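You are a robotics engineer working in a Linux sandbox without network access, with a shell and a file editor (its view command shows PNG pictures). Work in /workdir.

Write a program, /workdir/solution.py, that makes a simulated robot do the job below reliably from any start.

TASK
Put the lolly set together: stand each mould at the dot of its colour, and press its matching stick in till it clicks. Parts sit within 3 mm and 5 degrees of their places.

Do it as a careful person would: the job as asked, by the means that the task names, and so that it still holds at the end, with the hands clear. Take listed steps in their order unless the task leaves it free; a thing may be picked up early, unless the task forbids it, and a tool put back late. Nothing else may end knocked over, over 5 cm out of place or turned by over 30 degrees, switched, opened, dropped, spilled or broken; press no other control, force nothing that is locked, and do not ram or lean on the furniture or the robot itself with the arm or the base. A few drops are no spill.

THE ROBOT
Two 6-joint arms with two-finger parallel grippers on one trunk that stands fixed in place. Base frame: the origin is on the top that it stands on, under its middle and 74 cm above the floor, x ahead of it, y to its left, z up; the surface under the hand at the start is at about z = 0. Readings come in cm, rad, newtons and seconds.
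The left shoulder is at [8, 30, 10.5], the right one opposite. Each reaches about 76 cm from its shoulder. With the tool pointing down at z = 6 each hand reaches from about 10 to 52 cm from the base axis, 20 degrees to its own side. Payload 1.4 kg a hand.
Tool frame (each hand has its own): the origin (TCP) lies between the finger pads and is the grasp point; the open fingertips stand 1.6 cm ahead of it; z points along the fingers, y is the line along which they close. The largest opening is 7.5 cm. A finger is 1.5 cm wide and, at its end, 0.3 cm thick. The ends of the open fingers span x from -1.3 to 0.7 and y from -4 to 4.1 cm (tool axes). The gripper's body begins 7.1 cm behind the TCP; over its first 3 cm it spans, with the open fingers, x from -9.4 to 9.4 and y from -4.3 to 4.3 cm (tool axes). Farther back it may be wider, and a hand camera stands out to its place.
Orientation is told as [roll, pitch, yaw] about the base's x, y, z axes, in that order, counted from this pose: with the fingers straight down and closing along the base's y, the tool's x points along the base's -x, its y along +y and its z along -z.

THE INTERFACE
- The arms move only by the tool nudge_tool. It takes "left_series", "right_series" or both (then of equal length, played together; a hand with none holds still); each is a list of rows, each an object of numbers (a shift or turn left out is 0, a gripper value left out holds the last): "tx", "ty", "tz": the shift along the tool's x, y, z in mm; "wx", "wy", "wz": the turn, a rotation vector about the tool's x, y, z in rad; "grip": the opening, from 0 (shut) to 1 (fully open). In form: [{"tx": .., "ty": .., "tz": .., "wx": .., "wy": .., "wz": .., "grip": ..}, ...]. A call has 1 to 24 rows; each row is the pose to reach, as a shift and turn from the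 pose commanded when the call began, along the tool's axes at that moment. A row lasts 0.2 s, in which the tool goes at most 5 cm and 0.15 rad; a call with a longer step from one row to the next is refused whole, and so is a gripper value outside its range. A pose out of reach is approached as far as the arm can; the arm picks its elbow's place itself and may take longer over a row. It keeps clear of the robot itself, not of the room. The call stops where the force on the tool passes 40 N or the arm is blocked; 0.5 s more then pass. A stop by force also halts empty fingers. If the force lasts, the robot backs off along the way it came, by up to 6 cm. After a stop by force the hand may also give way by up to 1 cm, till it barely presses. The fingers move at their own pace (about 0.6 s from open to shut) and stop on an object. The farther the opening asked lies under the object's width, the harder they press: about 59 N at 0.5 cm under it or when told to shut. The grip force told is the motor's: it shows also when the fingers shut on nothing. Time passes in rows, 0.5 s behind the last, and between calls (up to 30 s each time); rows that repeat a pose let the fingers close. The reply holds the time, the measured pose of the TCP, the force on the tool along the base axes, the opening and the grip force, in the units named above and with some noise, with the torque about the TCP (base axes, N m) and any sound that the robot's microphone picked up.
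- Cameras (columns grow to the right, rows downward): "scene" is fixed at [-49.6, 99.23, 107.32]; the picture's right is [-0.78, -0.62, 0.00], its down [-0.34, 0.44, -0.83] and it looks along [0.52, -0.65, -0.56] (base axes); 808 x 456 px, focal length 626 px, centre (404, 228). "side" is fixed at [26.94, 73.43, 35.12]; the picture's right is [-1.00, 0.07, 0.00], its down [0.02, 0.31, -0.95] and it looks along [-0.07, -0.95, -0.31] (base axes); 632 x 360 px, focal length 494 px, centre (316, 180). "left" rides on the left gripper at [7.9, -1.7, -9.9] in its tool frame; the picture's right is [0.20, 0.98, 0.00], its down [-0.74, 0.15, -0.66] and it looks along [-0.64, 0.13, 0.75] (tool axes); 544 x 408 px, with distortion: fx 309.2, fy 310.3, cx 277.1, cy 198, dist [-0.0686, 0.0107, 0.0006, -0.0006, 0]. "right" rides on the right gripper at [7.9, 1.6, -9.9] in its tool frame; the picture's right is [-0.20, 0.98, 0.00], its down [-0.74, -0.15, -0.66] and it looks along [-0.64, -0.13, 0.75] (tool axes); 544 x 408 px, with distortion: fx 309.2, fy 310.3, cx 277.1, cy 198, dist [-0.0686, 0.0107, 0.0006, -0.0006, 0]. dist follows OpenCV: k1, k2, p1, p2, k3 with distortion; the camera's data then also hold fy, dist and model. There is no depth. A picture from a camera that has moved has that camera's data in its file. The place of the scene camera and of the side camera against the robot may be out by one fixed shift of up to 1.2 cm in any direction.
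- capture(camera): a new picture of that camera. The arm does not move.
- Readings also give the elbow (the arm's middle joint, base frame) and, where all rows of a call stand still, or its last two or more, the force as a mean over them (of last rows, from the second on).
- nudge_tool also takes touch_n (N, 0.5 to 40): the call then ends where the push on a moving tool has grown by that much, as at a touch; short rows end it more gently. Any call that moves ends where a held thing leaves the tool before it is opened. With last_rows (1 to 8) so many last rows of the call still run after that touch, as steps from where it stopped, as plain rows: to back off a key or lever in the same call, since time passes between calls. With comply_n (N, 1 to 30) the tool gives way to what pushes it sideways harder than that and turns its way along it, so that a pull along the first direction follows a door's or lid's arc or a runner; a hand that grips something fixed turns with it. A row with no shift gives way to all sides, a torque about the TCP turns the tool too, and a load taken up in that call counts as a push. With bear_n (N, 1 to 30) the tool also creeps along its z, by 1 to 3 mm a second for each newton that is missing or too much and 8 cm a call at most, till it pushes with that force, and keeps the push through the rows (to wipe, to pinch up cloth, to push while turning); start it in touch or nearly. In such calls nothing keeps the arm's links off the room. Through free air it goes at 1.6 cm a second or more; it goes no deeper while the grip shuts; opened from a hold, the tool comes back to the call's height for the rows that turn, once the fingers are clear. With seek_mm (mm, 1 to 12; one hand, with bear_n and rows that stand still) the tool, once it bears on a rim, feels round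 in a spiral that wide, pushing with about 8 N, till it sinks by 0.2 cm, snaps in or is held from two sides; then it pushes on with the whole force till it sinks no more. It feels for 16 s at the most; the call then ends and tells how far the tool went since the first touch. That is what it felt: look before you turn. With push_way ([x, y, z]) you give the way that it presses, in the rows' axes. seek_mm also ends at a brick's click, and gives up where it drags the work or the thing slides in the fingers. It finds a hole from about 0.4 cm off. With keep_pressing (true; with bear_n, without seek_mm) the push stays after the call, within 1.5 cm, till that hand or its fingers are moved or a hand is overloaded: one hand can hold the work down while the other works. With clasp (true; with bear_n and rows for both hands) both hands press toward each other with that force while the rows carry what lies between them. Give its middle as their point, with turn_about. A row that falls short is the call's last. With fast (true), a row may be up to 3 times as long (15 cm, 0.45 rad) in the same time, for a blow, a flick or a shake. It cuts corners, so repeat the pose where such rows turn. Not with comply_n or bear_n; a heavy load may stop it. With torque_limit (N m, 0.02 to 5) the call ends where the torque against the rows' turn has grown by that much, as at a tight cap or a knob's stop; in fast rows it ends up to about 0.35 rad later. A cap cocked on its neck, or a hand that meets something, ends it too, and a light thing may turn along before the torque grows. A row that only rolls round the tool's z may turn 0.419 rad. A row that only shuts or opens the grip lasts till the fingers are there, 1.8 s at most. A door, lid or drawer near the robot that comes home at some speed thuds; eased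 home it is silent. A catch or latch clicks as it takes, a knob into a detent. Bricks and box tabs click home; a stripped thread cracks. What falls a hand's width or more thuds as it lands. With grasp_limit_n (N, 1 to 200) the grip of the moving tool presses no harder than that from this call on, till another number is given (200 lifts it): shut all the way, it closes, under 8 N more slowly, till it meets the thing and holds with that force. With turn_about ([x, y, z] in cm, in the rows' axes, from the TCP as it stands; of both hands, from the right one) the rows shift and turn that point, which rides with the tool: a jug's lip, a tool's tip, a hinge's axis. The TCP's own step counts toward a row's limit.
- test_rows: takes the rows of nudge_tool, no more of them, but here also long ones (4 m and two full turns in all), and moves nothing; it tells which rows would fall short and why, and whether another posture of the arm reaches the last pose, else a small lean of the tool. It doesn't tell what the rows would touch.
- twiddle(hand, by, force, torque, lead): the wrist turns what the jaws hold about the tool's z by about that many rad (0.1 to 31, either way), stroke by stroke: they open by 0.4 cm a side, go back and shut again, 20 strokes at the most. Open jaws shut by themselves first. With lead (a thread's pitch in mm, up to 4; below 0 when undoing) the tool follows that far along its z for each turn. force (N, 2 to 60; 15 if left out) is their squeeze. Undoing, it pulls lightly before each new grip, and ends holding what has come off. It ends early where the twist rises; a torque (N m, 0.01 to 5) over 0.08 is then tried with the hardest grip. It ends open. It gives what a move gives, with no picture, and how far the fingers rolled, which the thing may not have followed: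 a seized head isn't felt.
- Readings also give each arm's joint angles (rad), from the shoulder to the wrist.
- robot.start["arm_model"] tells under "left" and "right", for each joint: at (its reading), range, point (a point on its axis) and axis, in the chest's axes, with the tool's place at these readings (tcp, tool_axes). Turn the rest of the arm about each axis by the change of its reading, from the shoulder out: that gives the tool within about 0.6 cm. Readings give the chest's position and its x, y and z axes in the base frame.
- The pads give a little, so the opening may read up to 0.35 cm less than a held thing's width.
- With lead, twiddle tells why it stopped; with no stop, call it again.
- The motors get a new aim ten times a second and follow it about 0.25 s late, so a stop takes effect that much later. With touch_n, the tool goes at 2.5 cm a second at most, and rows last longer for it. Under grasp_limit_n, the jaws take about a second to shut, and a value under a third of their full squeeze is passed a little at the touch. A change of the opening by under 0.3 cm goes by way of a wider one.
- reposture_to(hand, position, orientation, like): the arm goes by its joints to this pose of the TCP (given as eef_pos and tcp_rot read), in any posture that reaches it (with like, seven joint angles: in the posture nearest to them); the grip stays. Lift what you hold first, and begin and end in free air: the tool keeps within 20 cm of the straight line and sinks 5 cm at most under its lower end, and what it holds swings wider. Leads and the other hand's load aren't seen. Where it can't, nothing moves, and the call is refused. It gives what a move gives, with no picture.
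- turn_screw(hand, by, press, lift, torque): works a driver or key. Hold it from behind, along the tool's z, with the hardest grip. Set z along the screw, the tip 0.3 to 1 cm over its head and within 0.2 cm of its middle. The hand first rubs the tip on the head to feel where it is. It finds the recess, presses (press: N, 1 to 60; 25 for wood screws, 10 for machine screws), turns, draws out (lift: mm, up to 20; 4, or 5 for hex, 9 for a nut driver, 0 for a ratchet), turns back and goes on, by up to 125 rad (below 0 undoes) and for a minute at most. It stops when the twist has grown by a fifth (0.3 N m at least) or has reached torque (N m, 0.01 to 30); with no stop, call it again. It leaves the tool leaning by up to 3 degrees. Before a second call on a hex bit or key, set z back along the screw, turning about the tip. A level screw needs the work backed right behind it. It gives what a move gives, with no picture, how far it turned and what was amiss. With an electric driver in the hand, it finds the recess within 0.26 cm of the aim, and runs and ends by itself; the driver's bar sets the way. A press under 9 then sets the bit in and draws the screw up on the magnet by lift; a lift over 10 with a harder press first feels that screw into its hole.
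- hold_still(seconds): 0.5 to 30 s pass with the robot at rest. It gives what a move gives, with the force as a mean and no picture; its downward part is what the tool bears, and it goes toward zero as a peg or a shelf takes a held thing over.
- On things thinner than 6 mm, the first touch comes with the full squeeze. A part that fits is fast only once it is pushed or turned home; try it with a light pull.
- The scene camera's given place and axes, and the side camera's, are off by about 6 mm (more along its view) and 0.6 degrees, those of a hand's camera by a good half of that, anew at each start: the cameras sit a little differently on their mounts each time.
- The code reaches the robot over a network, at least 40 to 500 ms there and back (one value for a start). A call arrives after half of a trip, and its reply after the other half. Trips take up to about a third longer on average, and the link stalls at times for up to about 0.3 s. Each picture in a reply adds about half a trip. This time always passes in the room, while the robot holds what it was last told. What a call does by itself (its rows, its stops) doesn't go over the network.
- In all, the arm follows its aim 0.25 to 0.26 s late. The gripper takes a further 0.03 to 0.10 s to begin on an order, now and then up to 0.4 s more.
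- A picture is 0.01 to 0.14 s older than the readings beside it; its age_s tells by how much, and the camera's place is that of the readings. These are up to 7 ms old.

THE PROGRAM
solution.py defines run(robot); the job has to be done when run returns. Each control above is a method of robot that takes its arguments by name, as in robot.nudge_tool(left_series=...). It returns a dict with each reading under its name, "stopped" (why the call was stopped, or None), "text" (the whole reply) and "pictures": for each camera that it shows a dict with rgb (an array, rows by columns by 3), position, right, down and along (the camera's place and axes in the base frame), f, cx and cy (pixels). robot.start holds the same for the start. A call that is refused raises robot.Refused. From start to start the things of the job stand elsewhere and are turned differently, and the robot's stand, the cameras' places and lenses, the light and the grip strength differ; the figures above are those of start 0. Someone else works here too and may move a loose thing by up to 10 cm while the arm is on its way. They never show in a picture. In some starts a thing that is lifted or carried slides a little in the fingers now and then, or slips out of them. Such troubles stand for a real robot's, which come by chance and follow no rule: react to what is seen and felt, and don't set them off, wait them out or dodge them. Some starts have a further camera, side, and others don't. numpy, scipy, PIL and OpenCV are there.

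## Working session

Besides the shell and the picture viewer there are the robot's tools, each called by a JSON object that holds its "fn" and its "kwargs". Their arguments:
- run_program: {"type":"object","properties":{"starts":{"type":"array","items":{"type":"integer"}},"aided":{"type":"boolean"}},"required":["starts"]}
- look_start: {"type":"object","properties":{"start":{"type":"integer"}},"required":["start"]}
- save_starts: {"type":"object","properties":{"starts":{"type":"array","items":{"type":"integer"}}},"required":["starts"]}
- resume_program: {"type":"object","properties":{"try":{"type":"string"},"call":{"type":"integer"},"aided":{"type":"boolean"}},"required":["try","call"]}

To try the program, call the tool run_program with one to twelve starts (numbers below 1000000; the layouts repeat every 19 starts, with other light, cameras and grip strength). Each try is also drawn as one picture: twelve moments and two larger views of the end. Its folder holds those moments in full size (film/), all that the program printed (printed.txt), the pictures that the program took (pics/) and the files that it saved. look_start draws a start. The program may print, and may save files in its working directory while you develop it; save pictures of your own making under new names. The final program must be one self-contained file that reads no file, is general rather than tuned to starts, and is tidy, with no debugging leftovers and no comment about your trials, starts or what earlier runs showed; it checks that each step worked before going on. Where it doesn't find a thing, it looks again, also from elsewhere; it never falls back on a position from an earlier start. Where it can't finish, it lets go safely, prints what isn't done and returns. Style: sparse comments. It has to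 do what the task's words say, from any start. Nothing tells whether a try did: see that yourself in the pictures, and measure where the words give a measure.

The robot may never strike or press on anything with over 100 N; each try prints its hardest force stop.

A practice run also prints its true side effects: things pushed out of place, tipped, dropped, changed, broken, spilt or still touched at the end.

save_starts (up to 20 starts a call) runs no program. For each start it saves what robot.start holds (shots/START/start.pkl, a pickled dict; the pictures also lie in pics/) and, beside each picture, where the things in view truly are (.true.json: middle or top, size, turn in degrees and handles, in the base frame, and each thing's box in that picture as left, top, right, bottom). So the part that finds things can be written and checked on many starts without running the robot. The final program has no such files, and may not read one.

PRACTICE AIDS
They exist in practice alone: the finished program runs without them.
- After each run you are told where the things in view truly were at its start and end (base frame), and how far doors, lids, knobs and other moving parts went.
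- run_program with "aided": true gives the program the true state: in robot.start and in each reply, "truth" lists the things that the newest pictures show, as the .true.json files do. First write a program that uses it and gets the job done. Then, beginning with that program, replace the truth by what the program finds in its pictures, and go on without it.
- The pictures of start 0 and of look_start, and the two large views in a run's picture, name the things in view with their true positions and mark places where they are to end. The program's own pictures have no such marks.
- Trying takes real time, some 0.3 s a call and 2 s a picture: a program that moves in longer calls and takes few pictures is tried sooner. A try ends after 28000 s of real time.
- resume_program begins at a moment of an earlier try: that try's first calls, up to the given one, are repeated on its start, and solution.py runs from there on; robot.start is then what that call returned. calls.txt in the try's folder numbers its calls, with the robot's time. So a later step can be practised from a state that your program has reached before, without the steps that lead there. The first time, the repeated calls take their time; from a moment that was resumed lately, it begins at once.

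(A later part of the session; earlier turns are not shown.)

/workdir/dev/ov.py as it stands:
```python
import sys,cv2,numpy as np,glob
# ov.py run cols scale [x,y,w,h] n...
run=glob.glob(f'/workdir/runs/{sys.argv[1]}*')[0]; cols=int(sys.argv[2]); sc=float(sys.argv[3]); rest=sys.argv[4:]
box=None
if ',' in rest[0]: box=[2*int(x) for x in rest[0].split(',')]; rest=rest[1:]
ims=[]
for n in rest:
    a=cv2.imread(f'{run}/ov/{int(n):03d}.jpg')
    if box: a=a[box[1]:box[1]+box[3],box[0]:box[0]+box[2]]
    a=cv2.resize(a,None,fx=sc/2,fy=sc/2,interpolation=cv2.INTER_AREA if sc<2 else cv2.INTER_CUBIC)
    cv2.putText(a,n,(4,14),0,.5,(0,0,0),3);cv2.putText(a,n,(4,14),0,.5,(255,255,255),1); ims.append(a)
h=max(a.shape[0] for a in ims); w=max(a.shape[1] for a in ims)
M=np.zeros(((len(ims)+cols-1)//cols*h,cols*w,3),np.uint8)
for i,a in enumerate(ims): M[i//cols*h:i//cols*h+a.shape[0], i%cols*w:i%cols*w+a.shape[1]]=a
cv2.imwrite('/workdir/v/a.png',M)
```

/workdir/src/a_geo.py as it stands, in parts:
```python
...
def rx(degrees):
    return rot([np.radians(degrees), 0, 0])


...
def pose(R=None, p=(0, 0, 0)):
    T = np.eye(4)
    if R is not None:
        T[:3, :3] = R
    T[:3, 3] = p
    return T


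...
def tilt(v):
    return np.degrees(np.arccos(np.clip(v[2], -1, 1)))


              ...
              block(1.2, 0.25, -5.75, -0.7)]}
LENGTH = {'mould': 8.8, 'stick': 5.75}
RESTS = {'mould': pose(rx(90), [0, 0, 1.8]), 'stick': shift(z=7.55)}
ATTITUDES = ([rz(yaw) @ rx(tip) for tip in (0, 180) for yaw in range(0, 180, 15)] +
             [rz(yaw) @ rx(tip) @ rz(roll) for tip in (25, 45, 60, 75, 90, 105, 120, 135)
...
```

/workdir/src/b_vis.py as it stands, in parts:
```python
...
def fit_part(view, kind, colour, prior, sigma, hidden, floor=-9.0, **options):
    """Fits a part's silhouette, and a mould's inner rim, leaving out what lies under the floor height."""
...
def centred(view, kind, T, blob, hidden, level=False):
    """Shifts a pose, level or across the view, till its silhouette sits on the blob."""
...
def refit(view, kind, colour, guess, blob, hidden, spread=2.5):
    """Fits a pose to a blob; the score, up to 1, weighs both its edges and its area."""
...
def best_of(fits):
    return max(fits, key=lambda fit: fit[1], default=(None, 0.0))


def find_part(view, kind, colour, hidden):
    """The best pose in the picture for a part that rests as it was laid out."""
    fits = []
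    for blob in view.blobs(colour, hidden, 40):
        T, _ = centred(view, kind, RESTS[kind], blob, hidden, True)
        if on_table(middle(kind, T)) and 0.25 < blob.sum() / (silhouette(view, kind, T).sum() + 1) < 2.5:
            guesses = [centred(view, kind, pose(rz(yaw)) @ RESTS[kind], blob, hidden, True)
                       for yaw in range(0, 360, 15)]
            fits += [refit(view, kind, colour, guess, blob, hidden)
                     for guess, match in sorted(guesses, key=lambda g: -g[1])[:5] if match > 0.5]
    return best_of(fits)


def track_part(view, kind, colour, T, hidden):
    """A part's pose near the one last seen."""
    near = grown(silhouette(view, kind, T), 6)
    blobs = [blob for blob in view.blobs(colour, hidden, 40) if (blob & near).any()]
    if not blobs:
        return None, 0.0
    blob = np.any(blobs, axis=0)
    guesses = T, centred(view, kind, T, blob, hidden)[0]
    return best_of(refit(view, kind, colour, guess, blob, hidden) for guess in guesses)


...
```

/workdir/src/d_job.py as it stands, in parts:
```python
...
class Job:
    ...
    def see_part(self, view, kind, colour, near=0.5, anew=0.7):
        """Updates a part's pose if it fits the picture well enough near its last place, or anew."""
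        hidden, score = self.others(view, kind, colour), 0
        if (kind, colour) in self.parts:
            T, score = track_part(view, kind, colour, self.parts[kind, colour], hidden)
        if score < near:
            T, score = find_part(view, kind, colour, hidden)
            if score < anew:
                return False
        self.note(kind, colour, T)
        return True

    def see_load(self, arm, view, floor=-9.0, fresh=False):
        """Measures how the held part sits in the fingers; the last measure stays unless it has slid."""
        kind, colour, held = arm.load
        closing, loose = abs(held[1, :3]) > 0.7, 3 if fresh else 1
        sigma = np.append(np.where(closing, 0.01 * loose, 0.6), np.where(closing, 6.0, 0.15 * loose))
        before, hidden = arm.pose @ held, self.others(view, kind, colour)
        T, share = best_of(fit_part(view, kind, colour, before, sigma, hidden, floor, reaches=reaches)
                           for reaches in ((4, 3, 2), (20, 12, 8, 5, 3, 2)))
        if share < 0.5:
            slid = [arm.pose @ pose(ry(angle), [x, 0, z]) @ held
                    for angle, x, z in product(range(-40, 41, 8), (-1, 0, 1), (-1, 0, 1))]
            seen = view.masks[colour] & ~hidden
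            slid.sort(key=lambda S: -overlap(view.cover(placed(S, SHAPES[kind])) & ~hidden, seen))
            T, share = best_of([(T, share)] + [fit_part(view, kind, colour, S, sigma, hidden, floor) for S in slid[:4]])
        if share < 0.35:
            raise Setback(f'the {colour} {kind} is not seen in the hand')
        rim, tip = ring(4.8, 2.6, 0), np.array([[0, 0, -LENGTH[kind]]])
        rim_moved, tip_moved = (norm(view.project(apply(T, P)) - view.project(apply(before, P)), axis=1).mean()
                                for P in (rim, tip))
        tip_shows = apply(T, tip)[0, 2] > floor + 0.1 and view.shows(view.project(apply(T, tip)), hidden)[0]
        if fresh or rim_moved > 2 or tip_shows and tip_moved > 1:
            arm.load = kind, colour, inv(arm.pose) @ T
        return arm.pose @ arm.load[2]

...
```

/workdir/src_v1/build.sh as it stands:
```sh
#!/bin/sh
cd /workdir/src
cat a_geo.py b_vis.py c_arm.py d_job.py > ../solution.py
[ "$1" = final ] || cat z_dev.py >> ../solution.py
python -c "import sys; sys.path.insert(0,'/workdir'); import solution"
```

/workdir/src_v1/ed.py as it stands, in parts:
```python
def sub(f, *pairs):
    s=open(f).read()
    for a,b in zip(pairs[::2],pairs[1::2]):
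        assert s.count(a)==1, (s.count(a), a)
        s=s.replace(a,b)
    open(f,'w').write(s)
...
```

View /workdir/v/a.png

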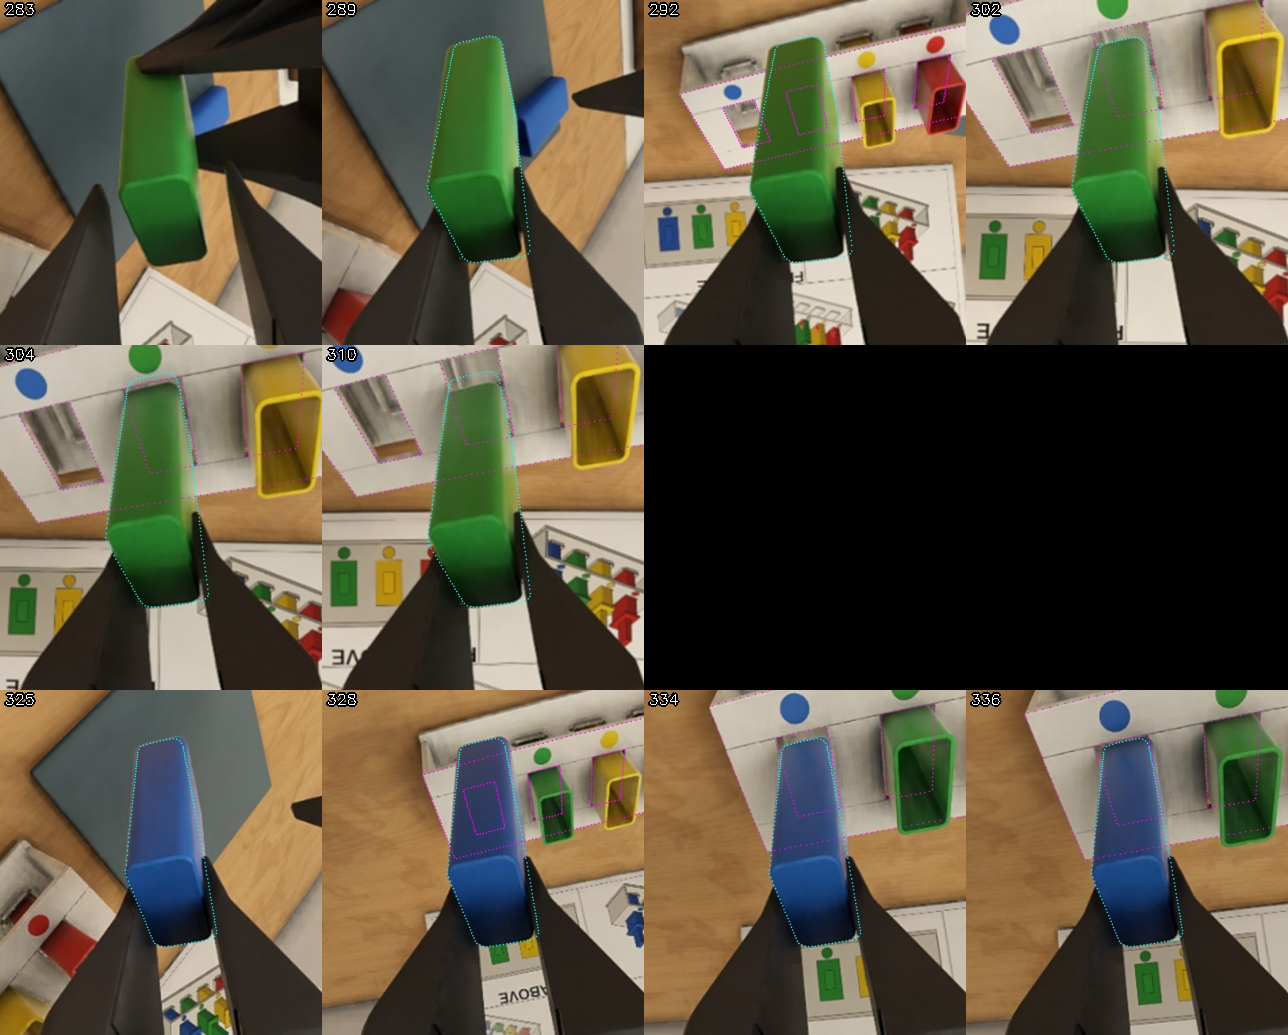

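```bash
cd /workdir; grep "find green mould" runs/015_start42/trace.txt | cut -c1-140 | awk '{n=$1; sub("#","",n); if (n+0<282) print}' | awk '{k=($0 ~ /zaxis \[ *-?[0-9.]+ +-[01]/); if (NR<4 || k!=last || p>0) {print; if (k!=last) p=2; else p--}; last=k; prev=$0}' | head -24; echo; grep "find blue mould" runs/015_start44/trace.txt | cut -c1-140 | awk '{n=$1; sub("#","",n); if (n+0<320) print}' | awk '{k=($0 ~ /zaxis \[ *-?[0-9.]+ +-[01]/); if (k!=last && NR>1) print prev; if (NR<3 || k!=last) print; last=k; prev=$0}' | head
```

```text
  #4 find green mould 0.86 mid [27.6   8.26  2.36] zaxis [-0.09 -1.    0.  ] xhead -5.1 ([27.2, 9.5, 2.0], -96.0)
  #6 find green mould 0.97 mid [27.    7.95  2.27] zaxis [-0.09 -1.    0.01] xhead -4.9 ([27.2, 9.5, 2.0], -96.0)
  #16 find green mould 0.88 mid [27.11  8.22  2.16] zaxis [-0.1  -0.99  0.03] xhead -6.0 ([27.2, 9.5, 2.0], -96.0)
  #166 find green mould 0.76 mid [27.53  7.62  2.21] zaxis [ 0.03  0.99 -0.1 ] xhead 178.7 ([27.2, 9.5, 2.0], -96.0)
  #169 find green mould 0.68 mid [27.53  7.73  2.39] zaxis [ 0.02  1.   -0.1 ] xhead 179.2 ([27.2, 9.5, 2.0], -96.0)
  #169 find green mould 0.47 mid [27.69  6.79  1.66] zaxis [-0.    1.   -0.02] xhead -179.7 ([27.2, 9.5, 2.0], -96.0)
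  #255 find green mould 0.62 mid [21.56  6.58  2.9 ] zaxis [ 0.88 -0.48 -0.08] xhead 61.3 ([22.7, 7.7, 2.0], 146.0)
  #257 find green mould 0.57 mid [21.31  6.51  2.98] zaxis [ 0.87 -0.47 -0.12] xhead 61.2 ([22.7, 7.7, 2.0], 146.0)
  #260 find green mould 0.48 mid [21.33  6.74  2.74] zaxis [ 0.86 -0.5  -0.1 ] xhead 59.8 ([22.7, 7.7, 2.0], 146.0)

  #4 find blue mould 0.93 mid [37.33 22.37  1.72] zaxis [ 0.12 -0.99  0.  ] xhead 7.1 ([37.8, 21.9, 2.0], -85.0)
  #4 find blue mould 0.93 mid [37.33 22.37  1.72] zaxis [ 0.12 -0.99  0.  ] xhead 7.1 ([37.8, 21.9, 2.0], -85.0)
  #6 find blue mould: none
  #6 find blue mould: none
  #78 find blue mould 0.86 mid [37.41 22.4   1.67] zaxis [ 0.13 -0.99  0.01] xhead 7.4 ([37.8, 21.9, 2.0], -85.0)
  #113 find blue mould 0.65 mid [37.99 22.44  2.28] zaxis [ 0.13 -0.99  0.07] xhead 7.5 ([37.8, 21.9, 2.0], -85.0)
  #113 find blue mould 0.72 mid [38.22 22.51  2.09] zaxis [-0.1   0.99 -0.05] xhead -174.3 ([37.8, 21.9, 2.0], -85.0)
```

```bash
cd /workdir/src; python - <<'E'
from ed import *
sub('a_geo.py', """LENGTH = {'mould': 8.8, 'stick': 5.75}
""", """LENGTH = {'mould': 8.8, 'stick': 5.75}
END_FOR_END = pose(rx(180), [0, 0, -LENGTH['mould']])
""")
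sub('b_vis.py',
"""def find_part(view""",
"""def best_refit(view, kind, colour, guesses, blob, hidden):
    \"\"\"The best fit from some guesses; a mould's two ends look much alike, so both are tried.\"\"\"
    T, score = best_of(refit(view, kind, colour, guess, blob, hidden) for guess in guesses)
    if score and kind == 'mould' and tilt(T[:3, 2]) > 25:
        rival = refit(view, kind, colour, T @ END_FOR_END, blob, hidden)
        if rival[1] > score + 0.08:
            return rival
    return T, score


def find_part(view""",
"""            fits += [refit(view, kind, colour, guess, blob, hidden)
                     for guess, match in sorted(guesses, key=lambda g: -g[1])[:5] if match > 0.5]
""",
"""            guesses = [guess for guess, match in sorted(guesses, key=lambda g: -g[1])[:5] if match > 0.5]
            fits.append(best_refit(view, kind, colour, guesses, blob, hidden))
""",
"""    guesses = T, centred(view, kind, T, blob, hidden)[0]
    return best_of(refit(view, kind, colour, guess, blob, hidden) for guess in guesses)
""",
"""    return best_refit(view, kind, colour, [T, centred(view, kind, T, blob, hidden)[0]], blob, hidden)
""")
sub('d_job.py',
"""            T, score = find_part(view, kind, colour, hidden)
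            if score < anew:
""",
"""            T, rival = find_part(view, kind, colour, hidden)
            if rival < max(anew, score + 0.15):
""",
"""        if share < 0.35:
""",
"""        if fresh and kind == 'mould':
            T, share = best_of([(T, share + 0.1), fit_part(view, kind, colour, T @ END_FOR_END, sigma, hidden, floor)])
        if share < 0.35:
""")
E
./build.sh; cd ..; show(){ awk -v a=$2 -v b=$3 '{n=$1; sub("#","",n); n+=0} n>=a && n<=b' runs/$1/trace.txt; }; show 015_start41 337 466 | grep "==\|PLAN\|load\|PRINT\|find red stick" | grep -v park | cut -c1-135 | awk '!/find red/ || NR%3==0' | head -50;  show 015_start43 738 746 | cut -c1-150
```

```text
#337 PRINT Trying again: a part has slipped out of the right hand
#337 t=507.7 == regroup []
#341 t=514.3 == search ['stick', 'red']
#343 t=516.9 == study ['right', 'stick', 'red']
#349 t=530.5 == grasp ['stick', 'red']
  #349 PLAN right at [ 0.47  0.   -3.56] z [-1.   -0.    0.07] y [-0.  1. -0.] open 2.9
  #351 PLAN right at [ 0.48 -0.   -3.55] z [-1.    0.    0.03] y [-0.  1. -0.] open 2.9
  #366 load 0.76 tool in part [ 0.91  0.03 -3.42] lean 88.4
#366 t=558.2 == lay_down ['right']
#372 t=574.9 == let_go ['right']
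#374 t=578.6 == grasp ['stick', 'red']
  #374 PLAN left at [ 0.48  0.   -4.54] z [-0.85  0.    0.52] y [ 0. -1.  0.] open 2.9
  #378 PLAN left at [ 0.47 -0.   -4.57] z [-0.82  0.    0.57] y [ 0. -1. -0.] open 2.9
  #380 PLAN left at [ 0.47  0.   -4.57] z [-0.81  0.    0.58] y [-0. -1.  0.] open 2.9
  #383 find red stick 0.90 mid [22.6  -2.71  1.59] zaxis [ 0.46 -0.81 -0.35] xhead -54.3 ([20.9, -3.1, 2.8], -149.0)
#392 PRINT Trying again: the red stick is not seen in the hand
#392 t=608.0 == regroup []
#397 t=616.4 == lay_down ['left']
#402 t=624.2 == let_go ['left']
#404 t=627.9 == grasp ['stick', 'red']
  #404 PLAN left at [ 0.47  0.   -4.58] z [-0.81  0.    0.58] y [ 0. -1.  0.] open 2.9
  #406 PLAN left at [ 0.47  0.   -4.57] z [-0.81  0.    0.58] y [ 0. -1.  0.] open 2.9
#417 PRINT Trying again: the red stick is not seen in the hand
#417 t=643.4 == regroup []
#422 t=651.7 == hand_over []
#424 PRINT Trying again: the red stick is not seen in the hand
#424 t=655.1 == regroup []
#427 t=660.6 == hand_over []
#429 PRINT Trying again: the red stick is not seen in the hand
#429 t=662.4 == regroup []
#431 t=665.4 == lay_down ['left']
#434 t=671.9 == let_go ['left']
#436 t=675.6 == grasp ['stick', 'red']
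  #436 PLAN left at [ 0.47  0.   -4.57] z [-0.82  0.    0.57] y [ 0. -1.  0.] open 2.9
  #438 find red stick 0.86 mid [21.95 -3.93  1.56] zaxis [ 0.46 -0.82 -0.35] xhead -55.2 ([20.3, -4.5, 2.8], -149.0)
  #438 PLAN left at [ 0.47  0.   -4.57] z [-0.82  0.    0.58] y [-0. -1. -0.] open 2.9
  #444 find red stick 0.88 mid [22.1  -4.13  1.81] zaxis [ 0.46 -0.82 -0.35] xhead -54.1 ([20.3, -4.5, 2.8], -149.0)
  #449 load 1.00 tool in part [ 0.4   0.02 -4.67] lean 55.1
#449 t=691.2 == hand_over []
  #451 load 0.76 tool in part [ 0.4   0.02 -4.67] lean 55.1
#453 PRINT Trying again: the red stick is not seen for the handover
#453 t=700.7 == regroup []
#454 t=702.9 == hand_over []
  #457 load 0.69 tool in part [ 0.4   0.02 -4.67] lean 55.1
#459 PRINT Trying again: the red stick is not seen for the handover
#459 t=714.2 == regroup []
#460 t=716.4 == hand_over []
  #463 load 0.59 tool in part [ 0.4   0.02 -4.67] lean 55.1
#465 PRINT Trying again: the red stick is not seen for the handover
#465 t=727.8 == regroup []
  #738 stand [0.58, 0.57] [ 36.6  -17.61   1.89] 10.1 bend [ 0.52 -0.78  1.86] ([37.7, -18.8, 3.2], 11.0)
  #738 find red mould 0.49 mid [ 36.21 -11.6    5.7 ] zaxis [ 0.01 -0.01  1.  ] xhead 8.6 ([36.3, -11.2, 5.3], -79.0)
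  #739 l n=12 at [14.92  3.5  17.98] off [ 0.09 -0.16 -0.02] [-0.41  0.16 -0.34] F [ 0.9 -1.   1.4] w 7.49 
  #740 stand [0.9] [ 36.83 -19.61   0.26] 9.2 bend [-0.27  0.25  1.89] ([37.7, -18.8, 3.2], 11.0)
  #740 find red mould 0.55 mid [ 35.86 -12.19   5.35] zaxis [ 0.05 -0.03  1.  ] xhead 7.8 ([36.3, -11.2, 5.3], -79.0)
#740 t=1335.6 == study ['left', 'stick', 'red']
  #741 TEXT None ['left hand out of reach, approached as far as the arm can: row 20 (row 20: the arm would meet the other arm; short by 1.1 cm and 0.0
  #741 l n=23 at [ 13.39 -21.57  18.72] off [1.08 2.59 0.72] [2.67 3.21 5.69] F [ 0.3 -3.7  1.9] w 7.49 
  #742 stand NOT SEEN [0.0]
  #742 find red mould: none
  #743 TEXT None ['right hand out of reach, approached as far as the arm can: row 1 (row 1: the arm would meet the other arm; short by 0.4 cm and 0.0 
  #743 r n=9 at [ 38.83 -40.51  18.44] off [10.66 12.    0.44] [-1.03 -2.25 27.45] F [-0.9  1.  -0.1] w 7.49 
#743 PRINT Trying again: the right hand did not arrive
#743 t=1343.0 == regroup []
  #744 TEXT None ['right hand out of reach, approached as far as the arm can: row 1 (row 1: the arm would meet the other arm; short by 1.3 cm and 0.05
  #744 r n=4 at [ 38.83 -40.52  18.44] off [ 0.5  -0.15 -3.97] [ 2.44  7.62 -0.  ] F [-0.2  0.9  0.3] w 7.49 
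  #745 l n=4 at [ 13.05 -19.83  21.17] off [-0.04 -0.39 -0.88] [ 0.57 -0.01 -0.25] F [-0.3  4.1 -2.5] w 7.49 
  #746 l n=4 at [ 13.04 -19.85  21.24] off [-0.05 -0.41 -0.81] [ 0.53 -0.1  -0.31] F [ 0.2  0.7 -1. ] w 7.49 
#746 t=1346.6 == search ['stick', 'red']
#746 t=1346.6 == park ['left']
```

```bash
cd /workdir; python dev/ov.py 015_start41 4 0.6 383 392 417 424 449 451 453 465
```

```text
(no output)
```

View /workdir/v/a.png

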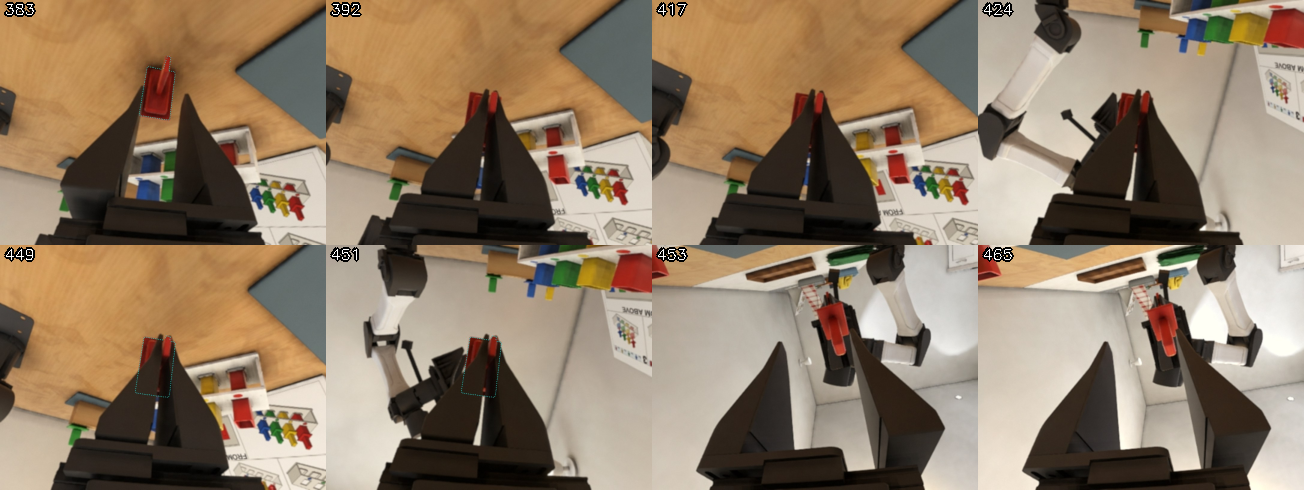

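```bash
cd /workdir; show(){ awk -v a=$2 -v b=$3 '{n=$1; sub("#","",n); n+=0} n>=a && n<=b' runs/$1/trace.txt; }; show 015_start43 868 880 | grep -v "stand\|find" | cut -c1-215; echo; show 015_start43 1045 1053 | grep -v "stand\|find" | cut -c1-215
```

```text
  #868 l n=11 at [ 11.4  -14.91  17.34] off [-0.17 -0.16 -0.66] [ 0.32 -0.69 -0.82] F [ 0.2 -2.2  1.9] w 7.49 
#869 t=1635.6 == grasp ['stick', 'red']
  #869 PLAN right at [0.   0.99 2.4 ] z [-0.   -0.89  0.45] y [1. 0. 0.] open 4.9
#869 t=1635.6 == park ['left']
  #871 l n=32 at [24.54 31.71 17.68] off [ 0.54 -0.29 -0.32] [ 0.39 -0.69 -0.12] F [ 1.9 -0.2  1.9] w 7.49 
  #872 TEXT None ["right hand out of reach, approached as far as the arm can: row 22 (row 22: the arm would meet the robot's body; short by 0.2 cm and 0.07 rad)"]
  #872 r n=31 at [ 15.01 -29.69  12.69] off [ 1.43 -0.45  3.21] [  0.22  -0.28 -10.84] F [0.7 0.6 2.4] w 4.92 
#872 PRINT Trying again: the right hand did not arrive
#872 t=1656.4 == regroup []
  #873 TEXT None ['right hand out of reach, approached as far as the arm can: row 4 (row 4: joint 4 at its end (1 is at the shoulder); short by 0.4 cm and 0.052 rad)']
  #873 r n=6 at [ 14.42 -30.23  15.05] off [ 0.14  0.23 -1.5 ] [0.56 9.84 0.18] F [1.1 0.6 1.1] w 4.92 
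  #874 r n=4 at [ 14.37 -30.22  15.09] off [-0.05  0.01  0.04] [-0.09 -0.3  -0.06] F [0.5 0.4 0.1] w 7.51 
  #875 l n=4 at [24.49 31.29 21.  ] off [ 0.23 -0.38 -0.65] [-0.2   0.3  -0.55] F [ 0.5  0.5 -1.8] w 7.49 
  #876 l n=4 at [24.49 31.28 21.01] off [ 0.23 -0.39 -0.64] [-0.2   0.3  -0.55] F [ 0.   0.5 -1.6] w 7.49 
#876 t=1662.3 == grasp ['stick', 'red']
  #876 PLAN right at [0.   0.99 2.4 ] z [-0.   -0.89  0.45] y [1. 0. 0.] open 4.9
  #877 TEXT None ["right hand out of reach, approached as far as the arm can: row 3 (row 3: the arm would meet the robot's body; short by 1.5 cm and 0.105 rad)"]
  #877 r n=7 at [ 14.14 -29.69  13.97] off [ 0.56 -0.45  4.49] [  1.82 -16.41  -7.81] F [-0.5 -0.9  1.6] w 4.89 
#877 PRINT Trying again: the right hand did not arrive
#877 t=1664.4 == regroup []
  #878 TEXT None ['right hand out of reach, approached as far as the arm can: row 1 (row 1: joint 4 at its end (1 is at the shoulder); short by 0.8 cm and 0.052 rad)']
  #878 r n=4 at [ 14.06 -29.9   14.16] off [ 1.66  0.63 -3.31] [ 1.03 13.27 -0.3 ] F [ 1.9 -0.6 -0.8] w 4.89 
  #879 l n=4 at [23.79 30.91 24.3 ] off [ 0.21 -0.29 -0.61] [-0.15  0.41 -0.76] F [-0.2  1.  -1. ] w 7.49 
  #880 l n=4 at [23.8  30.91 24.31] off [ 0.22 -0.29 -0.6 ] [-0.15  0.41 -0.76] F [ 0.4  0.4 -1.1] w 7.49 
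#880 t=1668.1 == grasp ['stick', 'red']
  #880 PLAN right at [0.   0.99 2.4 ] z [-0.   -0.89  0.45] y [1. 0. 0.] open 4.9

  #1045 r n=5 at [ 39.28 -26.59  17.47] off [ 0.   -0.14  0.36] [ 0.04 -0.93 -0.05] F [-1.9 -0.3 -1.3] w 2.99 
  #1046 r n=5 at [ 37.01 -26.79  18.4 ] off [-0.02 -0.3   0.4 ] [ 0.01 -0.77 -0.37] F [-2.7 -0.6 -1.4] w 2.99 
  #1047 SEATED True stick 0.84 [ 0.03 -0.    0.07] [-0.01 -0.61 -0.08]
#1047 t=1841.9 == fit ['stick', 'red']
#1047 t=1841.9 == grasp ['stick', 'red']
  #1047 PLAN right at [0.   0.99 2.4 ] z [-0.   -0.89  0.45] y [1. 0. 0.] open 4.9
  #1048 TEXT stopped in row 17 (right hand): the arm was blocked (arm near the robot's body); the commanded pose is now the measured one ["right hand out of reach, approached as far as the arm can: row 17 (row 17: t
#1048 PRINT Trying again: the right arm was stopped: stopped in row 17 (right hand): the arm was blocked (arm near the robot's body); the commanded pose is now the measured one
#1048 t=1847.5 == regroup []
  #1049 TEXT None ['stops so far: 1']
  #1049 r n=4 at [ 12.13 -30.35  19.89] off [ 0.06  0.02 -0.2 ] [-0.33  0.79  0.48] F [0.1 1.4 0.4] w 4.91 
  #1050 TEXT None ['stops so far: 1']
  #1050 r n=4 at [ 12.05 -30.44  19.97] off [-0.02 -0.07 -0.12] [-0.05  0.7   0.25] F [ 0.5 -0.4  0. ] w 7.48 
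  #1051 TEXT None ['left hand out of reach, approached as far as the arm can: row 1 (row 1: joint 4 at its end (1 is at the shoulder); short by 1.2 cm and 0.017 rad)', 'stops so far: 1']
  #1051 l n=4 at [18.97 29.99 32.44] off [ 3.33 -0.01 -2.12] [-0.23  2.88 -0.25] F [ 0.3  0.5 -2.7] w 7.49 
#1051 t=1851.4 == grasp ['stick', 'red']
  #1051 PLAN right at [0.   0.99 2.4 ] z [-0.   -0.89  0.45] y [1. 0. 0.] open 4.9
  #1052 TEXT None ["right hand out of reach, approached as far as the arm can: row 5 (row 5: the arm would meet the robot's body; short by 1.3 cm and 0.087 rad)", 'stops so far: 1']
  #1052 r n=11 at [ 13.8  -30.18  16.4 ] off [ 0.22 -0.94  6.92] [  0.49 -25.66  -1.08] F [-0.8  0.1  0.1] w 4.89 
#1052 PRINT Trying again: the right hand did not arrive
#1052 t=1854.4 == regroup []
  #1053 TEXT None ['stops so far: 1']
  #1053 r n=4 at [ 11.97 -30.86  19.45] off [ 0.36  0.2  -0.18] [0.53 0.56 1.19] F [1.  0.5 0.1] w 4.89 
```

```bash
cd /workdir; show(){ awk -v a=$2 -v b=$3 '{n=$1; sub("#","",n); n+=0} n>=a && n<=b' runs/$1/trace.txt; }; show 015_start42 922 1113 | grep "MEAS\|SEAT\|PRINT\|== grasp\|== press\|TEXT" | cut -c1-100 | awk '!/MEAS/ || NR%3==0' | head -40; python dev/ov.py 015_start42 4 1.0 140,30,270,270 924 931 933 937 945 963 969 1024
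```

```text
  #925 TEXT injected []
#925 PRINT Trying again: the right arm was stopped: injected
#928 t=1293.4 == press_stick []
  #932 MEASURE [-0.17  0.53  7.78] [-0.24 -1.94  0.65] tip [0.02 0.5  2.03]
  #938 MEASURE [ 2.   -0.16  4.17] [ 0.09 -4.69  0.2 ] tip [ 2.47 -0.15 -1.56]
  #944 MEASURE [ 3.4  -0.06  2.38] [-0.2   1.5  -0.82] tip [ 3.25 -0.08 -3.37]
  #950 MEASURE [ 2.64 -0.04  2.34] [-0.79 -6.46 -0.28] tip [ 3.28 -0.12 -3.37]
  #956 MEASURE [ 2.46 -0.12  2.34] [-0.51 -7.85 -0.29] tip [ 3.25 -0.17 -3.36]
  #962 MEASURE [ 2.83 -0.07  2.31] [-1.31 -8.93  0.03] tip [ 3.72 -0.2  -3.37]
  #969 SEATED False stick 0.42 [-0.   -0.04 -0.14] [ 5.1  -1.25 -3.32]
#969 PRINT Trying again: the blue stick is not home
#973 t=1342.3 == grasp ['stick', 'blue']
#989 t=1360.3 == press_stick []
  #993 MEASURE [-0.82  0.58  7.77] [-0.55 -6.04  0.44] tip [-0.22  0.53  2.05]
  #999 MEASURE [ 0.17 -0.25  3.21] [ 0.46  0.31 -0.14] tip [ 0.13 -0.2  -2.54]
  #1005 MEASURE [ 0.   -0.1   1.25] [-0.31 -0.42 -0.07] tip [ 0.04 -0.13 -4.5 ]
  #1011 MEASURE [-0.01 -0.07  0.95] [-0.15 -1.09  0.05] tip [ 0.1  -0.08 -4.8 ]
  #1017 MEASURE [ 0.   -0.04  0.92] [-0.03 -1.   -0.06] tip [ 0.1  -0.04 -4.83]
  #1024 SEATED False stick 0.85 [-0.01 -0.03  0.82] [ 0.29 -2.82  0.05]
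#1024 PRINT Trying again: the blue stick is not home
#1028 t=1404.1 == grasp ['stick', 'blue']
#1039 t=1416.9 == press_stick []
  #1041 MEASURE [ 0.13 -0.11  1.05] [-0.09 -3.    0.08] tip [ 0.43 -0.12 -4.69]
  #1047 MEASURE [ 0.2  -0.05  1.  ] [-0.34 -2.27 -0.05] tip [ 0.43 -0.08 -4.75]
  #1056 SEATED False stick 0.77 [-0.01 -0.07  0.69] [ 0.29 -3.2  -0.54]
#1056 PRINT Trying again: the blue stick is not home
#1060 t=1442.3 == grasp ['stick', 'blue']
#1069 t=1452.7 == press_stick []
  #1075 MEASURE [ 0.27 -0.    1.03] [-0.27 -1.71  0.17] tip [ 0.44 -0.03 -4.72]
  #1078 TEXT None ['heard: snap']
#1079 PRINT Trying again: the blue stick is not seen in the hand
  #1084 TEXT None ['left hand out of reach, approached as far as the arm can: row 1 (row 1: joint 4 
#1084 t=1469.7 == grasp ['stick', 'blue']
#1094 t=1481.2 == press_stick []
  #1100 MEASURE [ 0.25 -0.1  -0.12] [-0.07 -0.72 -0.05] tip [ 0.32 -0.1  -5.87]
  #1106 MEASURE [ 0.21 -0.01 -0.17] [-0.39 -1.97  0.02] tip [ 0.41 -0.05 -5.92]
  #1111 SEATED True stick 0.76 [0.03 0.   0.03] [ 0.07 -0.43  0.7 ]
#1113 PRINT The lolly set is together.
#1113 PRINT calls 1113 cpu 113[ WARN:0@0.021] global loadsave.cpp:275 findDecoder imread_('/workdir/runs/015_start42/ov/931.jpg'): can't open/read file: check file path/integrity
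Traceback (most recent call last):
  File "/workdir/dev/ov.py", line 9, in <module>
    if box: a=a[box[1]:box[1]+box[3],box[0]:box[0]+box[2]]
              ~^^^^^^^^^^^^^^^^^^^^^^^^^^^^^^^^^^^^^^^^^^^
TypeError: 'NoneType' object is not subscriptable
```

View /workdir/v/a.png

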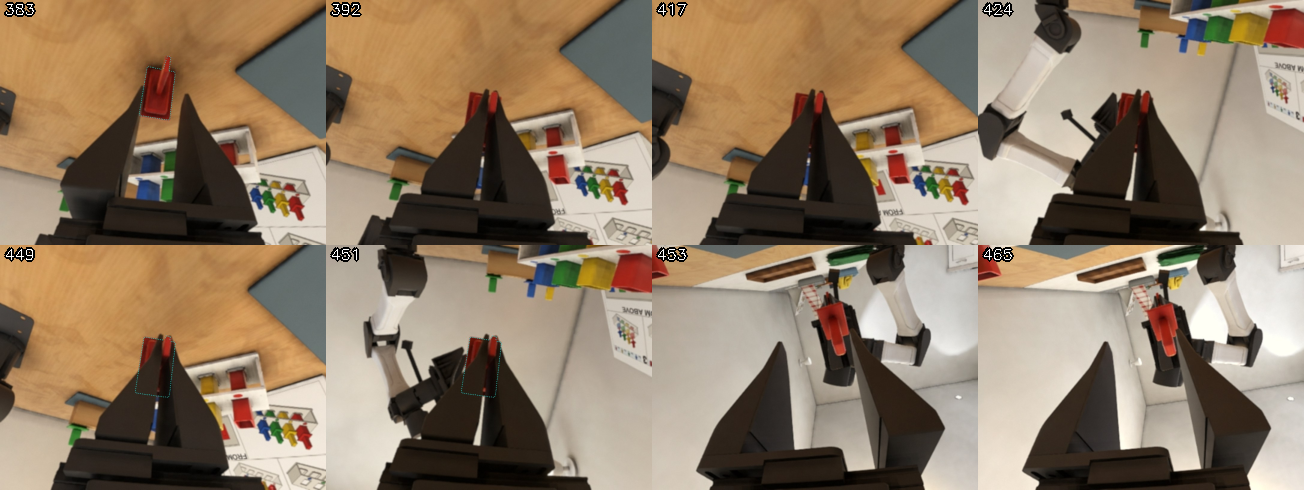

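```bash
cd /workdir; python dev/ov.py 015_start42 4 1.0 140,20,270,270 924 930 932 938 1005 1017 1024 1075; grep -A14 "^  #1015" runs/015_start42/trace.txt | grep " r n=" | cut -c1-120
```

```text
  #1016 r n=2 at [ 36.06 -20.74  12.97] off [-0.28 -0.48  4.8 ] [ 0.28 -4.9   0.39] F [-2.6 -0.8 25.5] w 1.12 
  #1018 r n=2 at [ 35.94 -20.76  12.7 ] off [-0.44 -0.54  5.2 ] [ 0.29 -4.8   0.45] F [-2.2 -2.8 27.9] w 1.12 
  #1020 r n=3 at [ 36.02 -20.83  13.39] off [ 0.08 -0.07  0.69] [ 0.22 -1.25  0.05] F [2.5 0.1 5.6] w 1.12 
  #1021 r n=4 at [ 36.06 -20.88  13.42] off [ 0.12 -0.12  0.72] [ 0.26 -1.41 -0.01] F [ 0.  -0.4  0.1] w 3.01 
  #1022 r n=5 at [ 36.04 -20.85  17.54] off [-0.02  0.03 -0.38] [-0.22  1.    0.13] F [ 1.4  0.6 -0.8] w 3.01 
  #1023 r n=5 at [ 33.23 -21.4   17.76] off [ 0.12  0.03 -0.24] [-0.25  0.47  0.05] F [2.8 0.1 1.8] w 3.01 
```

View /workdir/v/a.png

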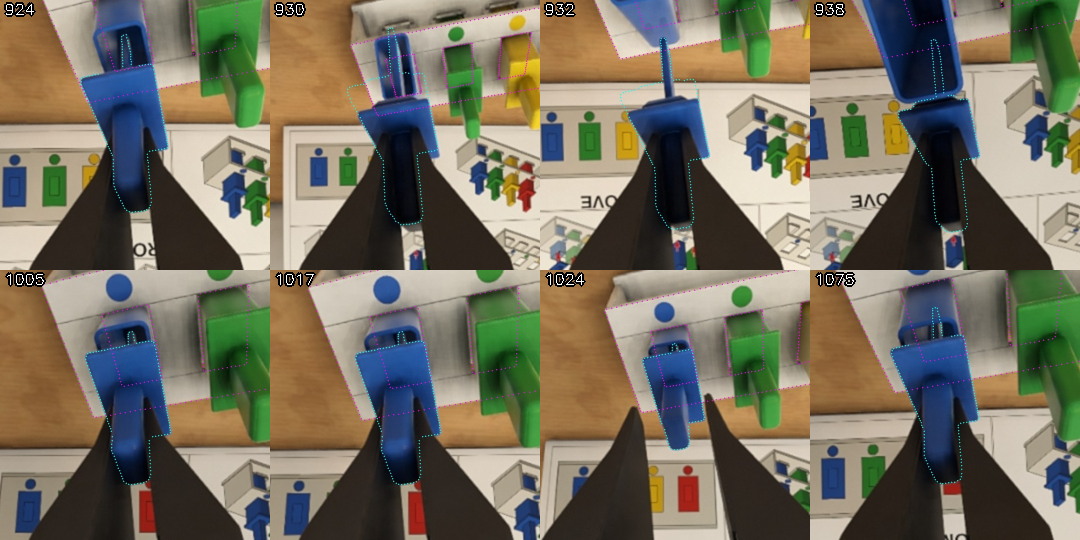

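```bash
cd /workdir/src; wc -l *.py; cat build.sh; cat ed.py; cat a_geo.py
```

```text
  199 a_geo.py
  387 b_vis.py
  197 c_arm.py
  589 d_job.py
    9 ed.py
  125 z_dev.py
 1506 total
#!/bin/sh
cd /workdir/src
cat a_geo.py b_vis.py c_arm.py d_job.py > ../solution.py
[ "$1" = final ] || cat z_dev.py >> ../solution.py
python -c "import sys; sys.path.insert(0,'/workdir'); import solution"
def sub(f, *pairs):
    s=open(f).read()
    for a,b in zip(pairs[::2],pairs[1::2]):
        assert s.count(a)==1, (s.count(a), a)
        s=s.replace(a,b)
    open(f,'w').write(s)
def between(f, start, end, new):
    s=open(f).read(); i=s.index(start); j=s.index(end,i+1) if end else len(s)
    open(f,'w').write(s[:i]+new+s[j:])
"""Puts the lolly set together. Lengths are in cm, poses are 4x4 matrices.

The left hand picks up a lying mould and hands it to the right, which stands it in its
slot. The right hand then presses in the sticks. All fine moves are steered by fitting
the parts' outlines to the hand cameras' pictures.
"""
from collections import namedtuple
from contextlib import suppress
from itertools import permutations, product

import cv2
import numpy as np
from numpy.linalg import LinAlgError, inv, norm
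from scipy.spatial.transform import Rotation


# ---------------------------------------------------------------- geometry

UP = np.array([0.0, 0.0, 1.0])
DOWN = np.diag([-1.0, 1.0, -1.0])


def rot(vector):
    return cv2.Rodrigues(np.asarray(vector, float))[0]


def rotvec(R):
    return Rotation.from_matrix(R[:3, :3]).as_rotvec()


def rx(degrees):
    return rot([np.radians(degrees), 0, 0])


def ry(degrees):
    return rot([0, np.radians(degrees), 0])


def rz(degrees):
    return rot([0, 0, np.radians(degrees)])


def pose(R=None, p=(0, 0, 0)):
    T = np.eye(4)
    if R is not None:
        T[:3, :3] = R
    T[:3, 3] = p
    return T


def shift(x=0.0, y=0.0, z=0.0):
    return pose(None, (x, y, z))


def tool(p, yaw=0.0, lean=0.0):
    return pose(rz(yaw) @ ry(-lean) @ DOWN, p)


def apply(T, points):
    return np.asarray(points, float) @ T[:3, :3].T + T[:3, 3]


def placed(T, solids):
    return [apply(T, P) for P in solids]


def turned(T, R, pivot):
    return pose(R, pivot - R @ pivot) @ T


def between(A, B, t):
    R = A[:3, :3] @ rot(t * rotvec(A[:3, :3].T @ B[:3, :3]))
    return pose(R, (1 - t) * A[:3, 3] + t * B[:3, 3])


def apart(A, B):
    """Distance and angle (degrees) between two poses."""
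    return norm(A[:3, 3] - B[:3, 3]), np.degrees(norm(rotvec(A[:3, :3].T @ B[:3, :3])))


def heading(v):
    return np.degrees(np.arctan2(v[1], v[0]))


def tilt(v):
    return np.degrees(np.arccos(np.clip(v[2], -1, 1)))


def onto(a, b):
    """The least rotation that takes direction a to b."""
    axis = np.cross(a, b)
    return rot(axis / (norm(axis) + 1e-12) * np.arctan2(norm(axis), a @ b))


def ring(w, d, z, r=0.0):
    corners = ((1, 1), (-1, 1), (-1, -1), (1, -1))
    arc = np.radians([0, 30, 60, 90] if r else [0])
    return np.array([[sx * (w / 2 - r) + r * np.cos(a), sy * (d / 2 - r) + r * np.sin(a), z]
                     for k, (sx, sy) in enumerate(corners) for a in arc + k * np.pi / 2])


def block(w, d, z0, z1, r=0.0):
    return np.vstack([ring(w, d, z0, r), ring(w, d, z1, r)])


def filled(solids):
    """Points spread over and through convex solids."""
    return np.vstack([(P[:, None] * t + P * (1 - t)).reshape(-1, 3) for P in solids for t in (0.25, 0.5)])


def loop(corners, gap):
    """Points along a closed polygon, with its direction at each."""
    points, ways = [], []
    for a, e in zip(corners, np.roll(corners, -1, 0) - corners):
        n = max(1, round(norm(e) / gap))
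        points += [a + e * (i + 0.5) / n for i in range(n)]
        ways += [e] * n
    return np.array(points), np.array(ways)


# ---------------------------------------------------------------- the set and the hand

# Hue ranges with their least saturation, in pictures balanced on the table's wood.
COLOURS = {'red': [(-25, 17, 0.32), (-25, 10, 0.25)], 'yellow': [(38.5, 68, 0.38), (33, 40, 0.88)],
           'green': [(80, 168, 0.34), (70, 140, 0.2)], 'blue': [(202, 250, 0.42), (215, 270, 0.2)]}
WOOD = np.array([1.0, 0.734, 0.43])

# A part's frame: x across its width, z up as assembled, origin where cap and mouth meet.
HALF_TURN = pose(rz(180))
SHAPES = {
    'mould': [np.vstack([ring(4.8, 2.6, 0, 0.47), ring(4.16, 2.28, -8.8, 0.5)])],
    'stick': [block(5.2, 3.0, 0, 0.2, 0.18),
              np.vstack([block(2.32, 1.17, 0.2, 4.2, 0.36), ring(2.2, 1.06, 4.4, 0.3),
                         ring(1.98, 0.82, 4.5, 0.18), ring(1.62, 0.46, 4.55)]),
              block(4.2, 2.0, -0.7, 0, 0.3),
              block(1.2, 0.25, -5.75, -0.7)]}
LENGTH = {'mould': 8.8, 'stick': 5.75}
END_FOR_END = pose(rx(180), [0, 0, -LENGTH['mould']])
RESTS = {'mould': pose(rx(90), [0, 0, 1.8]), 'stick': shift(z=7.55)}
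ATTITUDES = ([rz(yaw) @ rx(tip) for tip in (0, 180) for yaw in range(0, 180, 15)] +
             [rz(yaw) @ rx(tip) @ rz(roll) for tip in (25, 45, 60, 75, 90, 105, 120, 135)
              for yaw in range(0, 360, 15) for roll in (0, 45, 90, 135)])
INNER_RIM = loop(ring(4.37, 2.17, 0, 0.25), 0.1)
RAIL = block(6.4, 3.0, -7.55, -0.75)  # the holder under a stick

# The stand's frame: y along the row of slots, dots towards -x, origin on the table.
PLATE_Z, SEAT_Z, PITCH, DOT_X, DOT_R = 6.3, 9.65, 5.2, -3.48, 0.69
SLOT_YS = PITCH * (np.arange(4) - 1.5)
PLATE = loop(ring(9.0, 23.4, PLATE_Z)[::-1], 0.35)
HOLE = loop(ring(4.74, 2.62, PLATE_Z), 0.25)
DOT = loop(np.array([rz(-a) @ [DOT_R + 0.01, 0, PLATE_Z] for a in range(0, 360, 18)]), 1.0)

# Sections of a finger: z, front x, back x, inner y, outer y (tool axes, from the pad).
FINGER = [(1.6, 0.64, -0.44, 0.02, 0.29), (0.23, 0.67, -1.65, 0.01, 0.51),
          (-1.17, 0.68, -2.92, 0.09, 0.76), (-3.31, 0.69, -4.83, 0.22, 1.63),
          (-5.38, 0.66, -7.5, 0.34, 2.53), (-6.26, 0.67, -9.0, 0.27, 2.52)]
MOUNTS = {'left': pose(rot(np.radians([-34.33, -27.98, 74.70])), [7.92, -1.58, -9.95]),
          'right': pose(rot(np.radians([-29.50, -36.28, 96.80])), [7.88, 1.68, -9.92])}


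def finger_solids(width):
    solids = []
    for side in (1, -1):
        cuts = [np.array([[x, side * (width / 2 + y), z] for x, y in
                          ((front, inner), (front, outer), (back, inner + 0.25), (back, inner))])
                for z, front, back, inner, outer in FINGER]
        solids += [np.vstack(pair) for pair in zip(cuts, cuts[1:])]
    return solids


def hand_solids(width):
    palm = block(6.0, max(width + 5.4, 9.0), -8.0, -6.0) + [-2.25, 0, 0]
    return finger_solids(width) + [palm]


def hand_points(width):
    body = [[x, y, -7.1] for x in np.linspace(-9.4, 9.4, 20) for y in np.linspace(-4.3, 4.3, 10)]
    return np.vstack([filled(finger_solids(width)), body])


class Relief:
    """The height of solids over the table, widened by a margin."""
    CORNER, CELL, CELLS = np.array([-20, -90]), 0.2, np.array([500, 900])

    def __init__(self, solids, margin, floor):
        heights = np.full(self.CELLS[::-1], floor, np.float32)
        for P in sorted(solids, key=lambda P: P[:, 2].max()):
            cv2.fillConvexPoly(heights, cv2.convexHull(self.cells(P)), max(P[:, 2].max(), floor))
        size = 2 * round(margin / self.CELL) + 1
        self.heights = cv2.dilate(heights, cv2.getStructuringElement(cv2.MORPH_ELLIPSE, (size, size)))

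    def cells(self, P):
        return np.clip(np.round((P[:, :2] - self.CORNER) / self.CELL), 0, self.CELLS - 1).astype(np.int32)

    def clearance(self, P):
        u, v = self.cells(P).T
        return (P[:, 2] - self.heights[v, u]).min()
```

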